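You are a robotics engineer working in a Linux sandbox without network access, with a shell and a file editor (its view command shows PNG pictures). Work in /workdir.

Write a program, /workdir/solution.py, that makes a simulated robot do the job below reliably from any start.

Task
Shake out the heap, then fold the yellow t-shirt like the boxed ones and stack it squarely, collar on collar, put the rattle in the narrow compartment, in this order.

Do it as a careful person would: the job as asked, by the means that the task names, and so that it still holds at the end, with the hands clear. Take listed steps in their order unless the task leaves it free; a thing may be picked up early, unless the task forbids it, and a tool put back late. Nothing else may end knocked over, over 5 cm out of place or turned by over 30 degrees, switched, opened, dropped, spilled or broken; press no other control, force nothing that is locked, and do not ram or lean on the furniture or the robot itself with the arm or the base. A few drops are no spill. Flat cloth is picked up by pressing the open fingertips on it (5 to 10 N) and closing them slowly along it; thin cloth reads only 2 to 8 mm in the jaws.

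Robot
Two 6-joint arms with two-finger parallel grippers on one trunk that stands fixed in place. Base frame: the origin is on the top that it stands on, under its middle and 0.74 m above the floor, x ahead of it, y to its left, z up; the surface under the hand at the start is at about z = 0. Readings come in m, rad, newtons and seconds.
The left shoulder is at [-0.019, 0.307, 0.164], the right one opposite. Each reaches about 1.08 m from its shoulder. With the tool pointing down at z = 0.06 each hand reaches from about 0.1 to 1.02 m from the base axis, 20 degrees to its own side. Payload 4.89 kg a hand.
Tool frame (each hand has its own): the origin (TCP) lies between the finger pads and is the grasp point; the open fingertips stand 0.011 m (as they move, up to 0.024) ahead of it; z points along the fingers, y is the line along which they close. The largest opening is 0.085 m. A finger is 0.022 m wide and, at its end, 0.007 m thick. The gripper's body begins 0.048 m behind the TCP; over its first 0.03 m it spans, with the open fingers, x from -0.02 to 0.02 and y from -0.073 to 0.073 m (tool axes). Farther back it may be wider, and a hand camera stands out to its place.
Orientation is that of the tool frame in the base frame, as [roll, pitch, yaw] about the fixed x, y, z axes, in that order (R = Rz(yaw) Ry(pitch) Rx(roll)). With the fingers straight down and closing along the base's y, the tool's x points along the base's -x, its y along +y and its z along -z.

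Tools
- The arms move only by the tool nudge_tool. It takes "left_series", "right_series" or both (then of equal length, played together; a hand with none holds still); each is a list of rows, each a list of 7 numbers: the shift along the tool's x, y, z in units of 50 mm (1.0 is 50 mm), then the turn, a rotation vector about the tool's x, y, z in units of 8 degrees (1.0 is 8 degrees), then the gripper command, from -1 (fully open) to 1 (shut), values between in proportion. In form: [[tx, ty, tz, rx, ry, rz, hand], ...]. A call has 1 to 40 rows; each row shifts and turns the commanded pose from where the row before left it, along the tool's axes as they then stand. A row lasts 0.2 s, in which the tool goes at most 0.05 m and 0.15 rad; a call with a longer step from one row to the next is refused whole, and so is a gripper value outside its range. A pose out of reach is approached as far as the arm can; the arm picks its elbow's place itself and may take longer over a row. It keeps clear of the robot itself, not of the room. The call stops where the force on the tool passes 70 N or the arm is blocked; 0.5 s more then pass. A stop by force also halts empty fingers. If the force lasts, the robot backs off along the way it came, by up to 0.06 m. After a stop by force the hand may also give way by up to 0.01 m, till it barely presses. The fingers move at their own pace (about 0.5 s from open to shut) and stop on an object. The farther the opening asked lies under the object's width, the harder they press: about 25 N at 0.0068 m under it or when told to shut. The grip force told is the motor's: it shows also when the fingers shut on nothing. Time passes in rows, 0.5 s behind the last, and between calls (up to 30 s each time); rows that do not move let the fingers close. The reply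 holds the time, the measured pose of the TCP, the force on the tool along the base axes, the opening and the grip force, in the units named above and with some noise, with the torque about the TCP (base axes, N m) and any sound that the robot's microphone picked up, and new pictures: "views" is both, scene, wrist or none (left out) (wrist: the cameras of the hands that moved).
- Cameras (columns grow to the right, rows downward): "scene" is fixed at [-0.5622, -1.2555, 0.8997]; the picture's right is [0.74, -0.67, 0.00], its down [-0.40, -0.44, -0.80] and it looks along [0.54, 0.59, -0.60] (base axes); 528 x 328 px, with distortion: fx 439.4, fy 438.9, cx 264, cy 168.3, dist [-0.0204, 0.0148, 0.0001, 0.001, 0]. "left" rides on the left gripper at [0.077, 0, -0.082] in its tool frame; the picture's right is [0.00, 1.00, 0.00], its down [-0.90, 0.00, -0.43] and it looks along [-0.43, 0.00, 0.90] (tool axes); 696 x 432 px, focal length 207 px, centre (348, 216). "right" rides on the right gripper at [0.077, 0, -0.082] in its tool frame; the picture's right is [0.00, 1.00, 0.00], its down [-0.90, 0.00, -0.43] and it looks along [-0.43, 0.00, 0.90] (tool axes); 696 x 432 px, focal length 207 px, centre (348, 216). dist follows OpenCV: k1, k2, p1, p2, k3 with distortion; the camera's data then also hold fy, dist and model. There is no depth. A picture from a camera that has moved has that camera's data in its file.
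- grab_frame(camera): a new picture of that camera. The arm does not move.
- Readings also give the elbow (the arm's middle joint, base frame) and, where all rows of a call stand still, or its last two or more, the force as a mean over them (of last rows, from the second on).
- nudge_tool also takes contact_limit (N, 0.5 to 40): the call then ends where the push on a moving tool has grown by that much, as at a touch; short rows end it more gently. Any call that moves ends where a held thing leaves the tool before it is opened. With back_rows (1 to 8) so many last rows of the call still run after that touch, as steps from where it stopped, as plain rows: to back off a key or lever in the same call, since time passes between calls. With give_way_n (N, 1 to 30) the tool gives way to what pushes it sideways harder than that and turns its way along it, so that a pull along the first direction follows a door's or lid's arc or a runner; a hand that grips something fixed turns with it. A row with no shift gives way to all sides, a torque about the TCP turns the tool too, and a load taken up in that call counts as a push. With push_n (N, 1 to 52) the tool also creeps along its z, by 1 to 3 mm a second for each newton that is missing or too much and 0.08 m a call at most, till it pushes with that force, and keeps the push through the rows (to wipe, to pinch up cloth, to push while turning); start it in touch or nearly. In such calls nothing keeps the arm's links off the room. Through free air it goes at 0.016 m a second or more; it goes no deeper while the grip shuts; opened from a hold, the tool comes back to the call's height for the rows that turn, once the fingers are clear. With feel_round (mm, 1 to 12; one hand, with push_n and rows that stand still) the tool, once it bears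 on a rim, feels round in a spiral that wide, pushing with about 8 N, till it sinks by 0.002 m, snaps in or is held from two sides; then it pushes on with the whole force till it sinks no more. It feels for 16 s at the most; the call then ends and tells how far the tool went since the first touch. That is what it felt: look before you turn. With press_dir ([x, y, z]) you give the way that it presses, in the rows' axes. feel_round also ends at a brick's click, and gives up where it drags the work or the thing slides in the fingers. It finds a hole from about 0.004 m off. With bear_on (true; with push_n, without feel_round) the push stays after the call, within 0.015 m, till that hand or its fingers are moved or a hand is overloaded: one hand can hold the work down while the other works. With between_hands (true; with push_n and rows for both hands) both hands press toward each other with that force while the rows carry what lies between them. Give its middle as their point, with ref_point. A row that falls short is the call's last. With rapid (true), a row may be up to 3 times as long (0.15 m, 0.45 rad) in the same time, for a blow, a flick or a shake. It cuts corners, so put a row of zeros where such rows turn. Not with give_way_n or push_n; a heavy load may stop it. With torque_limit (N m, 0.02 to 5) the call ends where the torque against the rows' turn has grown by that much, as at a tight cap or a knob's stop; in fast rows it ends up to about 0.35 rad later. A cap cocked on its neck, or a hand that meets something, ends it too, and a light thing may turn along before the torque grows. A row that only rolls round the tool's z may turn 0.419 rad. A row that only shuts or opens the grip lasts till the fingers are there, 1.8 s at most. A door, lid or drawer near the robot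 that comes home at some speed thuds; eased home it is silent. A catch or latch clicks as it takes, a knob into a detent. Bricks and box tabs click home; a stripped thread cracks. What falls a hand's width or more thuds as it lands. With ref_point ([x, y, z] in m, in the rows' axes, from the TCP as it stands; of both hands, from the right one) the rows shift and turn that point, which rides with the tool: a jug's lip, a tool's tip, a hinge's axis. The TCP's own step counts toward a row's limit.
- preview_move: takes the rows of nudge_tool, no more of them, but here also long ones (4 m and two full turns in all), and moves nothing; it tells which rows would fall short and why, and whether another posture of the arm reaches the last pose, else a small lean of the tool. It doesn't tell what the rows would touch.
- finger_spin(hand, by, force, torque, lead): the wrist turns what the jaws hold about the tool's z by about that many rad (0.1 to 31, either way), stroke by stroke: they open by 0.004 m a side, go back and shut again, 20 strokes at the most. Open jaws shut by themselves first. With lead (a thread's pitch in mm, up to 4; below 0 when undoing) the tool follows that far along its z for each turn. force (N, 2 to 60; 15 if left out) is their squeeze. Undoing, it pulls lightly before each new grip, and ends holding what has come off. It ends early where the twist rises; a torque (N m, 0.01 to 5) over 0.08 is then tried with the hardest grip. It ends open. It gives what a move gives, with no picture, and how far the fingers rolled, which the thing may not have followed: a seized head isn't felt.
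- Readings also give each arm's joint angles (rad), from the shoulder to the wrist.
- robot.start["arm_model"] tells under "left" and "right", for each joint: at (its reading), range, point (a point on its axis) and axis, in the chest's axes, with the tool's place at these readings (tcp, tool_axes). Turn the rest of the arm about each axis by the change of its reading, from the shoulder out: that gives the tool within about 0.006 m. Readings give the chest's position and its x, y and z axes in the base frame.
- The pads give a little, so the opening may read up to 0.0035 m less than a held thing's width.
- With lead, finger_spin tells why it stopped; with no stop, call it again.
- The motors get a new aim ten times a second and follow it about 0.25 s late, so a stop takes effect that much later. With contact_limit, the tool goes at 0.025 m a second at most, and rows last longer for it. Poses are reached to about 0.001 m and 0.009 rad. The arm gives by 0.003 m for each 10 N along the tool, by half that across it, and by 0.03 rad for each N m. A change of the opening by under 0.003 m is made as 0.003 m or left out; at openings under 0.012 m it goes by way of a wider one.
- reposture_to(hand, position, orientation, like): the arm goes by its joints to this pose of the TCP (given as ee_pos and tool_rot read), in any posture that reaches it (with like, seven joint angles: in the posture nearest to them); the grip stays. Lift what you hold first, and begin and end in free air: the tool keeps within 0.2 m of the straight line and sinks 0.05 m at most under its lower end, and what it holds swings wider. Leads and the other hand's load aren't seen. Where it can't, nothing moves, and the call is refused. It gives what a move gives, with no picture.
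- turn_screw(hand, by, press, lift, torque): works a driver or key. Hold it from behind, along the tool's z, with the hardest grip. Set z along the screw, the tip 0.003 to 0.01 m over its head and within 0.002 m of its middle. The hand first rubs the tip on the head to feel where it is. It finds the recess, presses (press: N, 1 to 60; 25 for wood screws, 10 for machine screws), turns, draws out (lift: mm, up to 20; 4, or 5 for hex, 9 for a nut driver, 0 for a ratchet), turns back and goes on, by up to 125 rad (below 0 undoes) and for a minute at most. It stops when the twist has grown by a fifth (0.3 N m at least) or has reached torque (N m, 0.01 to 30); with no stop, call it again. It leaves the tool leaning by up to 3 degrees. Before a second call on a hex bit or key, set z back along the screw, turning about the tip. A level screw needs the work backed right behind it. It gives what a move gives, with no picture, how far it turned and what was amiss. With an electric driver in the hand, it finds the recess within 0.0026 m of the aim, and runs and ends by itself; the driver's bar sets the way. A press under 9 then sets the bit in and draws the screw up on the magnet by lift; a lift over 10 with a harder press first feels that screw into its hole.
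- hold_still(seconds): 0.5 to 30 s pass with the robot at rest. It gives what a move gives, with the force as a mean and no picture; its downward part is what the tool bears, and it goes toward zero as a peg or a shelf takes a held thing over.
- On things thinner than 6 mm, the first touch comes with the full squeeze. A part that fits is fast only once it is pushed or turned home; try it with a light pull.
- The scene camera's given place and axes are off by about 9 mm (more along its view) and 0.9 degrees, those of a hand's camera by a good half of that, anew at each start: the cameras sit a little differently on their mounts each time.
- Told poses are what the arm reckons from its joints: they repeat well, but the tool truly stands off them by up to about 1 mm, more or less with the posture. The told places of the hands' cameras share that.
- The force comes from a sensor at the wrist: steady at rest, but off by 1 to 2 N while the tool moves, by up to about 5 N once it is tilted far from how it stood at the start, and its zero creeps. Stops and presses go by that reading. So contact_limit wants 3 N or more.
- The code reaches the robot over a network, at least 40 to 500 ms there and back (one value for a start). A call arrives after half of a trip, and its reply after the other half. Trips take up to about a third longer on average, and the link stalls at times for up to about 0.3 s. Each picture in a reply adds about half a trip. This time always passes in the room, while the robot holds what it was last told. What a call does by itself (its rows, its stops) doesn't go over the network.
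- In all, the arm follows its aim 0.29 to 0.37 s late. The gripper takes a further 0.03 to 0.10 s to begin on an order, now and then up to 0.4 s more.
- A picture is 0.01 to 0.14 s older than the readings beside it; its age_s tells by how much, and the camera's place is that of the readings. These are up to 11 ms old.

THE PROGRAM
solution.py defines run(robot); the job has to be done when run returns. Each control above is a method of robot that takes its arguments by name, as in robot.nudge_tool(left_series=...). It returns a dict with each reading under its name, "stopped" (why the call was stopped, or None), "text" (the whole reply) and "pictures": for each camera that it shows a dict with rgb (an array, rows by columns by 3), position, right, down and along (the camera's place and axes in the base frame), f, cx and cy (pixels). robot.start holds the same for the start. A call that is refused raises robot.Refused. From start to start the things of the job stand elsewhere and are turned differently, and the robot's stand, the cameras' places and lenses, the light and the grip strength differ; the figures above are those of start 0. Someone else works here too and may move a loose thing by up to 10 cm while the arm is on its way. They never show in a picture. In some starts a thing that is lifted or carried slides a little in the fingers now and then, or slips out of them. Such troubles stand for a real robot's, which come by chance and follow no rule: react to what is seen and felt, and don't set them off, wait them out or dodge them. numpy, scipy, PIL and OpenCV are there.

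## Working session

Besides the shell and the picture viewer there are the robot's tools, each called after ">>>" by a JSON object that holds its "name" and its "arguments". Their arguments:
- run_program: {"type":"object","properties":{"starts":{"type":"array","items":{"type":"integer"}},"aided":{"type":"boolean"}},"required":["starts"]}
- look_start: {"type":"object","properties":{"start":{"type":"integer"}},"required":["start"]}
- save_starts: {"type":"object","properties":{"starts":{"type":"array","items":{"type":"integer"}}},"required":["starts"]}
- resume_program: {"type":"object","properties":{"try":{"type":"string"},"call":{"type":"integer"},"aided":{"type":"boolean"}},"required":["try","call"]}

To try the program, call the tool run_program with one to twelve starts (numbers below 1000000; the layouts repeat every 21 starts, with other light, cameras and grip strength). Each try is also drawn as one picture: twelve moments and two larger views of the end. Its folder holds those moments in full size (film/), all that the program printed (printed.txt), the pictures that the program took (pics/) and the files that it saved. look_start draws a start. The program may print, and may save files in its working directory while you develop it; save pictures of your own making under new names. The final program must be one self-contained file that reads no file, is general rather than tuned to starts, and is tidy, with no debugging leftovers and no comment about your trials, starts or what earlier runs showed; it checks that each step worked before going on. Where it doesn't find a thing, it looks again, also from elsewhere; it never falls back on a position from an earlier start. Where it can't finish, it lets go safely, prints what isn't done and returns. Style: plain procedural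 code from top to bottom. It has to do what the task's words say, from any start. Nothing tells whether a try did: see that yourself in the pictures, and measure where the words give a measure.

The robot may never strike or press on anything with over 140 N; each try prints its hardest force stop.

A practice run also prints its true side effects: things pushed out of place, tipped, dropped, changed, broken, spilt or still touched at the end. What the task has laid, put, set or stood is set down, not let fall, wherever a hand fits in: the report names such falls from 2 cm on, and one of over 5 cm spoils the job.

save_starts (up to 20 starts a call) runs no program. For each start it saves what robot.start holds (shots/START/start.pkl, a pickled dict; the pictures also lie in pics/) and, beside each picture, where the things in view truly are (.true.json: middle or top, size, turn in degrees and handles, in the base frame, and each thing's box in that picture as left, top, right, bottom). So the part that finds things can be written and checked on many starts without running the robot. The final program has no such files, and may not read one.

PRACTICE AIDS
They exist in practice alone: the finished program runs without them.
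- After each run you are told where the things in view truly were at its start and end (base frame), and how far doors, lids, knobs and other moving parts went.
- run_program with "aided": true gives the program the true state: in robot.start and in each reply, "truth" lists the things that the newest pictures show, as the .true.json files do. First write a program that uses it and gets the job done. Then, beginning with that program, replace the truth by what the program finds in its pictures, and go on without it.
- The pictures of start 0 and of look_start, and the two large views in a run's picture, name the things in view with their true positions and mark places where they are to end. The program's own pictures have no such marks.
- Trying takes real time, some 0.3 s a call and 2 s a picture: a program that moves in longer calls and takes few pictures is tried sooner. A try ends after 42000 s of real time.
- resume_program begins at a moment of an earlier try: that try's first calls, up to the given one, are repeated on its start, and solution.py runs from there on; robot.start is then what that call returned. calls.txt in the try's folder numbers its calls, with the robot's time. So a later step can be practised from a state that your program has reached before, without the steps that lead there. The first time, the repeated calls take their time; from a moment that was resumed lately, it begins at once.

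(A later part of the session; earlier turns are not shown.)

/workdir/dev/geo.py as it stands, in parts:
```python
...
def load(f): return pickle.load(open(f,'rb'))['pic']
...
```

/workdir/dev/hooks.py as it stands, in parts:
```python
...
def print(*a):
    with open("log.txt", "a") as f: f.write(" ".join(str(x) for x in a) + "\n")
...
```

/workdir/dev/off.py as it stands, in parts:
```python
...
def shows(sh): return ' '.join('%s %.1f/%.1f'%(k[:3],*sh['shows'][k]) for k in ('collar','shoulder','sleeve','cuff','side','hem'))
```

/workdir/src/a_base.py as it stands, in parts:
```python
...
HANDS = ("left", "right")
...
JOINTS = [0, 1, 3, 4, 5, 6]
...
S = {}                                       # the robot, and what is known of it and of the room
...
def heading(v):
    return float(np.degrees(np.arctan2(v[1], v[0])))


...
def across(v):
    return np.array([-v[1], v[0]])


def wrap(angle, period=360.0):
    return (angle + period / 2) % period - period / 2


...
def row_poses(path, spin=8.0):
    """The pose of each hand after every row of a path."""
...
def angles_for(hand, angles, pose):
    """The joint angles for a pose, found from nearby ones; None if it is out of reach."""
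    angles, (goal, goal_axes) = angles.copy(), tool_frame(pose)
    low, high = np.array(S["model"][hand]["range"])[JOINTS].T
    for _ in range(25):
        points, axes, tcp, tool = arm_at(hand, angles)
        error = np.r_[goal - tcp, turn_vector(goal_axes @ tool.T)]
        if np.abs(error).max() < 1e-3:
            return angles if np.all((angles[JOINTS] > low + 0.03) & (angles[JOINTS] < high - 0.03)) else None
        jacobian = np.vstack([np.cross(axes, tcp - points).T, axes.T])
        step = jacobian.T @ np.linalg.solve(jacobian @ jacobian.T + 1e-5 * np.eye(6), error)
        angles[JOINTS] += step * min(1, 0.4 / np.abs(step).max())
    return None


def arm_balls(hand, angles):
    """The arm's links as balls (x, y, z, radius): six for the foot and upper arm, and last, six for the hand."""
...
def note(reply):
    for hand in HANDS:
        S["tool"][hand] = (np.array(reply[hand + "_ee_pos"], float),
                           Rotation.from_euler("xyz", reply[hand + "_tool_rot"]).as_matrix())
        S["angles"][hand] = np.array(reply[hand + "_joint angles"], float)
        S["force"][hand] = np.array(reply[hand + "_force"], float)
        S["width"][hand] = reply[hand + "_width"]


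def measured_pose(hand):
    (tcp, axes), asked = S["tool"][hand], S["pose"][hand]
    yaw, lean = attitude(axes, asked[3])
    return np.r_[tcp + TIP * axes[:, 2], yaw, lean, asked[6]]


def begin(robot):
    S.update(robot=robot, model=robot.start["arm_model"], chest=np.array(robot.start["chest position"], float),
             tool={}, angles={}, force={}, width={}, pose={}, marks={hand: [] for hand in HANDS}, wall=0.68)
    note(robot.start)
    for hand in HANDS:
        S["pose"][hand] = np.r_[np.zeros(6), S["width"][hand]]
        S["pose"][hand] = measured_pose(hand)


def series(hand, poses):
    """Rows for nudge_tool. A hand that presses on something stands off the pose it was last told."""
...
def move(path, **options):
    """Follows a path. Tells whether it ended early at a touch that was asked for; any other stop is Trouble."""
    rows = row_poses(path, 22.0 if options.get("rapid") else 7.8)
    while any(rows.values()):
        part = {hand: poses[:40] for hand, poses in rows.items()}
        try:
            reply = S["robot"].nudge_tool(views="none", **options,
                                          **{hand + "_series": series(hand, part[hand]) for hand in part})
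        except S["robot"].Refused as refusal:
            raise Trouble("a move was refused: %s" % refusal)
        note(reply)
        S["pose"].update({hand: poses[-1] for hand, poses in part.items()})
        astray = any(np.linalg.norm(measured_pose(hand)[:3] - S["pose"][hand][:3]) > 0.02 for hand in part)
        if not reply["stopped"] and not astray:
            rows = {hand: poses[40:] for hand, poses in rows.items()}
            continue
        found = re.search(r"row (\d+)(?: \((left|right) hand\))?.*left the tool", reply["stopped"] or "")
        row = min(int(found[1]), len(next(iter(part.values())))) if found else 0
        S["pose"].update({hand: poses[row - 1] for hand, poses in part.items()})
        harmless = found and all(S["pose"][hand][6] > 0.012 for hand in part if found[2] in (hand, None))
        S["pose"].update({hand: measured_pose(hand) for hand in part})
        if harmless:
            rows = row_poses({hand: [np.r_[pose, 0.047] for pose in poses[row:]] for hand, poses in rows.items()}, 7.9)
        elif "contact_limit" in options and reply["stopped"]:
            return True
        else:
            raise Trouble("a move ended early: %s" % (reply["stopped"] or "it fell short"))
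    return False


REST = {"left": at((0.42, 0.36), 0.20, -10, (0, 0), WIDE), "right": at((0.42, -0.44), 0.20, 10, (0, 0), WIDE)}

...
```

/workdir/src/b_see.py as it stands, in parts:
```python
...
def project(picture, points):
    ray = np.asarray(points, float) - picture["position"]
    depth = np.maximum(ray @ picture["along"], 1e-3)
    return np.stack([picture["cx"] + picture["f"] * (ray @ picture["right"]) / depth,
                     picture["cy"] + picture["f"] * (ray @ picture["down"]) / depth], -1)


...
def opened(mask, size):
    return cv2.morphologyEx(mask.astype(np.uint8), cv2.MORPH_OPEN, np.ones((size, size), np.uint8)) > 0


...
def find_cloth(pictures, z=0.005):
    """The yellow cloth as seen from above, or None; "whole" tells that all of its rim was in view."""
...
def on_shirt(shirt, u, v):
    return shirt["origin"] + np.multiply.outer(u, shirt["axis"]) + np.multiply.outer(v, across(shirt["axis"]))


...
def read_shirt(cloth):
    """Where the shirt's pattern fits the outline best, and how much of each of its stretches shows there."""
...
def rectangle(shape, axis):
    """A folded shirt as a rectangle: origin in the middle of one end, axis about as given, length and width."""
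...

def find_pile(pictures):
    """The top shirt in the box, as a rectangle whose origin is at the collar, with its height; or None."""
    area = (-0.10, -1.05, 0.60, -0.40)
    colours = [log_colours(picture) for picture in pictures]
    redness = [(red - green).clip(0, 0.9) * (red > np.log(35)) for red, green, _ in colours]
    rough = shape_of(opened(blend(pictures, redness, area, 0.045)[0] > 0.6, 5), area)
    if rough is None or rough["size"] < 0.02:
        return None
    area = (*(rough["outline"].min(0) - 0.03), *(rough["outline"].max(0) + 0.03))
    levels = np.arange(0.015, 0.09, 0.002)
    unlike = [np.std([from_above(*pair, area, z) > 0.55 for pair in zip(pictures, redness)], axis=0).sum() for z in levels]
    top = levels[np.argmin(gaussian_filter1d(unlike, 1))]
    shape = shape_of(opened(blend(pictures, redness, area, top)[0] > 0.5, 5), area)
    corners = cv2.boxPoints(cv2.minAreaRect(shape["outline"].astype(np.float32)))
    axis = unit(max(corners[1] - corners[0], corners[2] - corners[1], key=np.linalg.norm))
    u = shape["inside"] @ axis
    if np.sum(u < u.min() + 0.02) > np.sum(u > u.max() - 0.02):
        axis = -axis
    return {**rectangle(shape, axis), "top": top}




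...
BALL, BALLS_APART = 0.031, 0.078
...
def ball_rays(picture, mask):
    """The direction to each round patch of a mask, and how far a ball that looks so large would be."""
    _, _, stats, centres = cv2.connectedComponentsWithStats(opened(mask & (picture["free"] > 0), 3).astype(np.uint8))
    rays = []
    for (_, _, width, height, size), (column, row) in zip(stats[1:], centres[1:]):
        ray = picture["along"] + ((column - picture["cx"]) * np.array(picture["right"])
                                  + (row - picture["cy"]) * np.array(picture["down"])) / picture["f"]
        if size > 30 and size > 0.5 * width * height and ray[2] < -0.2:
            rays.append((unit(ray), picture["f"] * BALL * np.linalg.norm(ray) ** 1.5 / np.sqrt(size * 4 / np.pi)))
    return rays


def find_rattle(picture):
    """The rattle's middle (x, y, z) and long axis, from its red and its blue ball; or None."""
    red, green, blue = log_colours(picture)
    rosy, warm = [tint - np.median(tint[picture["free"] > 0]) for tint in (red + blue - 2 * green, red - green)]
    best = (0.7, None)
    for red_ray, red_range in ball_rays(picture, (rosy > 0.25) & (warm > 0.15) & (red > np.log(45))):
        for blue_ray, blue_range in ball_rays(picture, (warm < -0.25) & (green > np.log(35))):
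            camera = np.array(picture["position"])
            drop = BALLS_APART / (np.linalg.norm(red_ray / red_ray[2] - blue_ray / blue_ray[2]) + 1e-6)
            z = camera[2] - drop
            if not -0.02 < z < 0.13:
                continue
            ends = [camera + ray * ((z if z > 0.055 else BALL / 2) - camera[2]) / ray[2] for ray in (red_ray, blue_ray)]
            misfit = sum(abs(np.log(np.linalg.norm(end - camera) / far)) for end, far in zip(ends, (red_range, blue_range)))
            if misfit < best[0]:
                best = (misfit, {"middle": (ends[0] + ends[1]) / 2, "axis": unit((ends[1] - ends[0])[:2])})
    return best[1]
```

View /workdir/v/a.png

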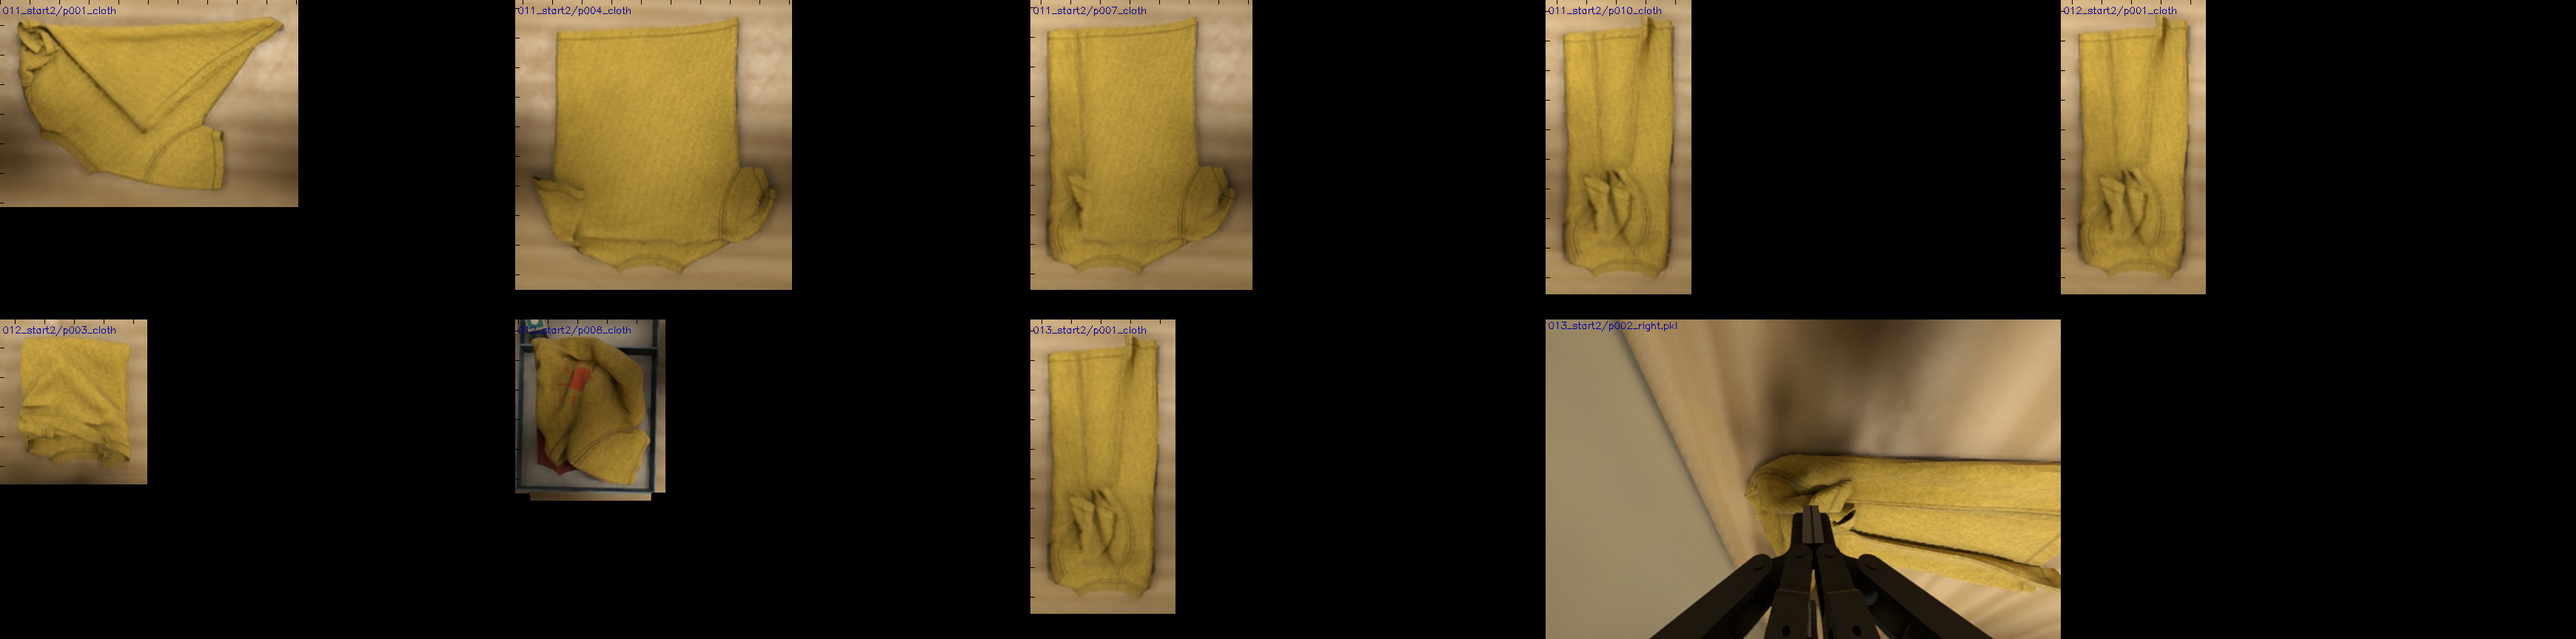

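```bash
cd /workdir; cat > /tmp/t3.py <<'E'
exec(open('/workdir/dev/off.py').read())
for f in sorted(glob.glob('/workdir/runs/0[01]*/p*_pile.pkl')):
    d=pickle.load(open(f,'rb')); p=find_pile(d['pictures']); t=[t for t in d['truth'] if 'red' in t['name']]
    if not t: print(f,'no truth',p['length'],p['width'],p['top']); continue
    t=t[0]; c=on_shirt(p,p['length']/2,0.0)
    print(f[14:-13],'du,dv',(np.array(t['centre'][:2])-c)@np.c_[p['axis'],across(p['axis'])],'L %.3f W %.3f top %.3f'%(p['length'],p['width'],p['top']),t['size'],t['foot_top_z'],'dyaw %.1f'%wrap(heading(p['axis'])-t['yaw']-90,180))
for f in ['008_start2/p007','008_start2/p009','008_start5/p007','011_start2/p004','008_start0/p005','008_start5/p009','008_start0/p009','008_start2/p005','008_start5/p005','008_start4/p005','008_start4/p007','008_start3/p007','011_start2/p007','011_start2/p010']:
    d=pickle.load(open('/workdir/runs/'+f+'_cloth.pkl','rb')); S['wall']=d['wall']; c=find_cloth(d['pictures']); s=read_shirt(c)
    t=[t for t in d['truth'] if 'yellow' in t['name']][0]
    print(f,'%.2f size %.3f astray %.4f'%(s['score'],c['size'],s['astray']),shows(s),t['lies_open'],t['top_z'],[q[2] for q in t['own_corners']])
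E
python /tmp/t3.py
```

```text
008_start0/ du,dv [ 0.001 -0.002] L 0.214 W 0.174 top 0.037 [0.189, 0.229, 0.021] [0.025, 0.046] dyaw 1.5
008_start1/ du,dv [ 0.002 -0.001] L 0.215 W 0.174 top 0.035 [0.189, 0.229, 0.021] [0.025, 0.046] dyaw 0.7
008_start2/ du,dv [-0.001  0.002] L 0.213 W 0.175 top 0.037 [0.189, 0.229, 0.021] [0.025, 0.046] dyaw 0.3
008_start3/ du,dv [0.001 0.001] L 0.213 W 0.173 top 0.035 [0.189, 0.229, 0.021] [0.025, 0.046] dyaw 1.2
008_start4/ du,dv [0.001 0.   ] L 0.213 W 0.173 top 0.037 [0.189, 0.229, 0.021] [0.025, 0.046] dyaw 1.4
008_start5/ du,dv [-0.004  0.002] L 0.210 W 0.172 top 0.039 [0.189, 0.229, 0.021] [0.025, 0.046] dyaw 0.3
016_start106/ du,dv [ 0.001 -0.   ] L 0.216 W 0.175 top 0.037 [0.189, 0.229, 0.021] [0.025, 0.046] dyaw 0.6
016_start107/ du,dv [0.001 0.   ] L 0.214 W 0.175 top 0.033 [0.189, 0.229, 0.021] [0.025, 0.046] dyaw 0.3
016_start111/ du,dv [-0.001 -0.002] L 0.215 W 0.174 top 0.039 [0.189, 0.229, 0.021] [0.025, 0.046] dyaw 0.6
016_start112/ du,dv [-0.001  0.002] L 0.218 W 0.177 top 0.033 [0.189, 0.229, 0.021] [0.025, 0.046] dyaw 0.3
016_start115/ du,dv [-0.001  0.002] L 0.213 W 0.175 top 0.039 [0.189, 0.229, 0.021] [0.025, 0.046] dyaw 0.0
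016_start116/ du,dv [0.001 0.002] L 0.213 W 0.175 top 0.039 [0.189, 0.229, 0.021] [0.025, 0.046] dyaw 0.6
016_start117/ du,dv [-0.001 -0.003] L 0.216 W 0.176 top 0.037 [0.189, 0.229, 0.021] [0.025, 0.046] dyaw 1.0
016_start118/ du,dv [ 0.    -0.002] L 0.217 W 0.176 top 0.037 [0.189, 0.229, 0.021] [0.025, 0.046] dyaw 0.6
016_start122/ du,dv [ 0.001 -0.001] L 0.215 W 0.176 top 0.037 [0.189, 0.229, 0.021] [0.025, 0.046] dyaw 0.3
016_start125/ du,dv [0.001 0.   ] L 0.212 W 0.174 top 0.037 [0.189, 0.229, 0.021] [0.025, 0.046] dyaw 0.9
008_start2/p007 1.17 size 0.123 astray 0.0000 col 1.0/1.0 sho 0.9/0.7 sle 0.0/0.7 cuf 0.0/0.0 sid 0.7/0.5 hem 1.0/0.7 0.85 0.028 [0.005, 0.015, 0.004, 0.016]
008_start2/p009 1.31 size 0.126 astray 0.0000 col 1.0/0.9 sho 1.0/1.0 sle 0.1/0.6 cuf 0.0/0.1 sid 0.9/1.0 hem 0.4/0.6 0.87 0.024 [0.003, 0.013, 0.001, 0.008]
008_start5/p007 1.03 size 0.122 astray 0.0000 col 1.0/0.8 sho 0.9/0.8 sle 0.1/0.0 cuf 0.0/0.0 sid 0.7/0.9 hem 0.9/0.1 0.84 0.035 [0.012, 0.015, 0.001, 0.003]
011_start2/p004 1.31 size 0.127 astray 0.0000 col 0.9/1.0 sho 1.0/1.0 sle 0.7/0.2 cuf 0.3/0.0 sid 1.0/0.9 hem 0.3/0.0 0.88 0.028 [0.002, 0.01, 0.008, 0.02]
008_start0/p005 0.63 size 0.089 astray 0.0004 col 0.0/0.0 sho 0.0/0.0 sle 0.0/0.1 cuf 0.0/0.7 sid 0.7/0.8 hem 1.0/1.0 0.62 0.036 [0.002, 0.008, 0.007, 0.028]
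008_start5/p009 0.62 size 0.098 astray 0.0000 col 0.0/0.0 sho 0.0/0.0 sle 0.0/0.0 cuf 0.2/0.2 sid 0.9/0.9 hem 1.0/1.0 0.67 0.044 [0.007, 0.005, 0.006, 0.006]
008_start0/p009 1.25 size 0.085 astray 0.0006 col 1.0/1.0 sho 1.0/1.0 sle 0.4/0.8 cuf 0.0/0.8 sid 0.0/0.8 hem 0.0/0.0 0.6 0.026 [0.009, 0.014, 0.019, 0.003]
008_start2/p005 1.25 size 0.087 astray 0.0000 col 1.0/1.0 sho 1.0/0.9 sle 1.0/0.0 cuf 1.0/0.0 sid 0.8/0.0 hem 0.0/0.0 0.59 0.042 [0.016, 0.005, 0.006, 0.015]
008_start5/p005 1.15 size 0.085 astray 0.0001 col 0.9/1.0 sho 1.0/0.6 sle 1.0/0.0 cuf 1.0/0.0 sid 0.7/0.0 hem 0.0/0.0 0.59 0.038 [0.013, 0.012, 0.003, 0.023]
008_start4/p005 0.88 size 0.049 astray 0.0002 col 0.8/0.7 sho 0.5/1.0 sle 0.9/0.3 cuf 0.1/0.3 sid 0.0/0.0 hem 0.0/0.0 0.35 0.049 [0.012, 0.002, 0.004, 0.042]
008_start4/p007 0.80 size 0.087 astray 0.0000 col 0.9/0.5 sho 0.9/0.9 sle 0.5/0.5 cuf 0.0/0.2 sid 0.1/0.0 hem 0.0/0.0 0.61 0.043 [0.013, 0.001, 0.001, 0.01]
008_start3/p007 0.79 size 0.101 astray 0.0000 col 1.0/1.0 sho 0.8/0.8 sle 0.4/0.0 cuf 0.0/0.2 sid 0.2/0.0 hem 0.0/0.0 0.7 0.037 [0.002, 0.002, 0.001, 0.001]
011_start2/p007 1.04 size 0.104 astray 0.0000 col 0.9/0.9 sho 1.0/0.5 sle 0.7/0.0 cuf 0.5/0.0 sid 1.0/0.0 hem 0.4/0.0 0.72 0.046 [0.013, 0.011, 0.008, 0.005]
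011_start2/p010 0.55 size 0.072 astray 0.0000 col 1.0/1.0 sho 0.2/0.5 sle 0.0/0.0 cuf 0.0/0.0 sid 0.0/0.0 hem 0.3/0.0 0.51 0.046 [0.013, 0.027, 0.017, 0.005]
```

```bash
cd /workdir; cp -r src dev/src_017; python - <<'E'
import re
def sub(f, a, b, n=1):
    s=open(f).read(); assert s.count(a)>=1, (f,a); 
    if n==1: assert s.count(a)==1,(f,a,s.count(a))
    open(f,'w').write(s.replace(a,b))
A,B,C,Dd='src/a_base.py','src/b_see.py','src/c_do.py','src/d_rattle.py'
sub(A,'''            return angles if np.all((angles[JOINTS] > low + 0.03) & (angles[JOINTS] < high - 0.03)) else None
''','''            in_range = np.all((angles[JOINTS] > low + 0.03) & (angles[JOINTS] < high - 0.03))
            return angles if in_range and np.linalg.norm((points[3] - points[0])[:2]) > 0.1 else None
''')
sub(A,'''    """The joint angles for a pose, found from nearby ones; None if it is out of reach."""''',
'''    """The joint angles for a pose, found from nearby ones; None if it is out of reach or right over the arm's foot."""''')
sub(A,'''        S["width"][hand] = reply[hand + "_width"]
''','''        S["width"][hand] = reply[hand + "_width"]
        S["squeeze"][hand] = reply[hand + "_finger_force"]
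''')
sub(A,'''             tool={}, angles={}, force={}, width={}, pose={}, marks={hand: [] for hand in HANDS}, wall=0.68)
    note(robot.start)
''','''             tool={}, angles={}, force={}, width={}, squeeze={}, pose={}, marks={hand: [] for hand in HANDS})
    note(robot.start)
    S["wall"] = max([0.68] + [arm_balls(hand, S["angles"][hand])[:, 0].max() + 0.07 for hand in HANDS])
''')
sub(A,'''        S["pose"].update({hand: measured_pose(hand) for hand in part})
        if harmless:
''','''        for hand in part:
            S["pose"][hand] = measured_pose(hand)
            if S["squeeze"][hand] < 3:
                S["pose"][hand][6] = S["width"][hand]
        if harmless:
''')
sub(A,'''REST = {"left"''','''def in_reach(path):
    """Whether the robot itself finds that it can follow a path."""
    rows = row_poses(path)
    every = 1 + len(next(iter(rows.values()))) // 40
    try:
        reply = S["robot"].preview_move(**{hand + "_series": series(hand, rows[hand][::-every][::-1]) for hand in rows})
    except S["robot"].Refused:
        return False
    return "fall short" not in reply["text"]


REST = {"left"''')
sub(B,'''    return {**rectangle(shape, axis), "top": top}


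''','''    pile = rectangle(shape, axis)
    return {"origin": on_shirt(pile, -ROUNDING, 0.0), "axis": pile["axis"], "top": top + 0.01,
            "length": pile["length"] + 2 * ROUNDING, "width": pile["width"] + 2 * ROUNDING}
''')
sub(B,'''def find_pile(pictures):''','''ROUNDING = 0.006    # the shaded rim of a boxed shirt, which does not show its colour


def find_pile(pictures):''')
sub(B,'''    _, _, stats, centres = cv2.connectedComponentsWithStats(opened(mask & (picture["free"] > 0), 3).astype(np.uint8))
''','''    disc = cv2.getStructuringElement(cv2.MORPH_ELLIPSE, (7, 7))
    patches = cv2.morphologyEx((mask & (picture["free"] > 0)).astype(np.uint8), cv2.MORPH_OPEN, disc)
    _, _, stats, centres = cv2.connectedComponentsWithStats(patches)
''')
sub(B,'''            ends = [camera + ray * ((z if z > 0.055 else BALL / 2) - camera[2]) / ray[2] for ray in (red_ray, blue_ray)]
            misfit = sum(abs(np.log(np.linalg.norm(end - camera) / far)) for end, far in zip(ends, (red_range, blue_range)))
''','''            level = z if z > 0.055 else BALL / 2
            ends = [camera + ray * (level - camera[2]) / ray[2] for ray in (red_ray, blue_ray)]
            misfit = 10 * abs(z - level) + sum(abs(np.log(np.linalg.norm(end - camera) / far))
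                                               for end, far in zip(ends, (red_range, blue_range)))
''')
sub(B,'best = (0.7, None)','best = (0.85, None)')
E
cat > /tmp/t4.py <<'E'
exec(open('/workdir/dev/off.py').read())
n=0
for f in sorted(glob.glob('/workdir/runs/016*/p*_rattle.pkl')):
    d=pickle.load(open(f,'rb')); p=d['pic']; p['free']=p['free'].astype(np.float32); r=find_rattle(p); t=[t for t in d['truth'] if t['name']=='rattle']
    t=t[0] if t else None; n+=1
    e=None if r is None or t is None else np.linalg.norm(r['middle']-t['centre'])
    vis=t and project(p,t['centre'])
    if e is None or e>0.005: print(f[14:],r and r['middle'],t and t['centre'],e,vis)
print(n)
E
python /tmp/t4.py; grep -n "pile\[" src/*.py
```

```text
016_start106/p004_rattle.pkl [0.025 0.109 0.015] [0.03, 0.112, 0.016] 0.005949287044084305 [349.742 213.214]
016_start106/p005_rattle.pkl [0.025 0.109 0.016] [0.03, 0.112, 0.016] 0.005708880319337649 [350.863 208.251]
016_start111/p003_rattle.pkl [ 0.001 -0.097  0.016] [0.006, -0.093, 0.016] 0.005969224148484736 [323.69   60.198]
016_start111/p006_rattle.pkl [-0.02  -0.115  0.015] [-0.015, -0.112, 0.016] 0.005982417561243081 [309.797  46.602]
016_start115/p007_rattle.pkl [ 0.078 -0.659  0.016] [0.078, -0.662, 0.02] 0.0054353930420485185 [370.831 144.019]
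016_start116/p007_rattle.pkl [ 0.051 -0.637  0.016] [0.05, -0.639, 0.02] 0.005091927166384235 [382.862 138.739]
016_start122/p003_rattle.pkl None [0.096, 0.118, 0.016] None [900.958 177.986]
016_start122/p004_rattle.pkl None [0.096, 0.118, 0.016] None [725.668 173.533]
016_start122/p005_rattle.pkl None [0.096, 0.118, 0.016] None [898.05  155.451]
016_start125/p005_rattle.pkl [ 0.057 -0.689  0.016] [0.056, -0.692, 0.02] 0.005262097788568019 [385.566 152.475]
52
src/b_see.py:303:    return {"origin": on_shirt(pile, -ROUNDING, 0.0), "axis": pile["axis"], "top": top + 0.01,
src/b_see.py:304:            "length": pile["length"] + 2 * ROUNDING, "width": pile["width"] + 2 * ROUNDING}
src/b_see.py:314:    seed = on_shirt(pile, pile["length"] + 0.068, 0.0)
src/c_do.py:373:    goal = on_shirt(pile, (pile["length"] + pack["length"]) / 2 - BITE - PIVOT, 0.0)
src/c_do.py:374:    over = pile["top"] + 0.03
src/c_do.py:375:    tow(pack, [(ahead + (-0.03, 0.24), 0.035), (ahead, over), (goal, over)], heading(pile["axis"]), 0.0, pile["top"])
src/d_rattle.py:23:    place = on_shirt(pile, pile["length"] + 0.06, 0.0)
src/d_rattle.py:61:    toward_pile = -pile["axis"]
```

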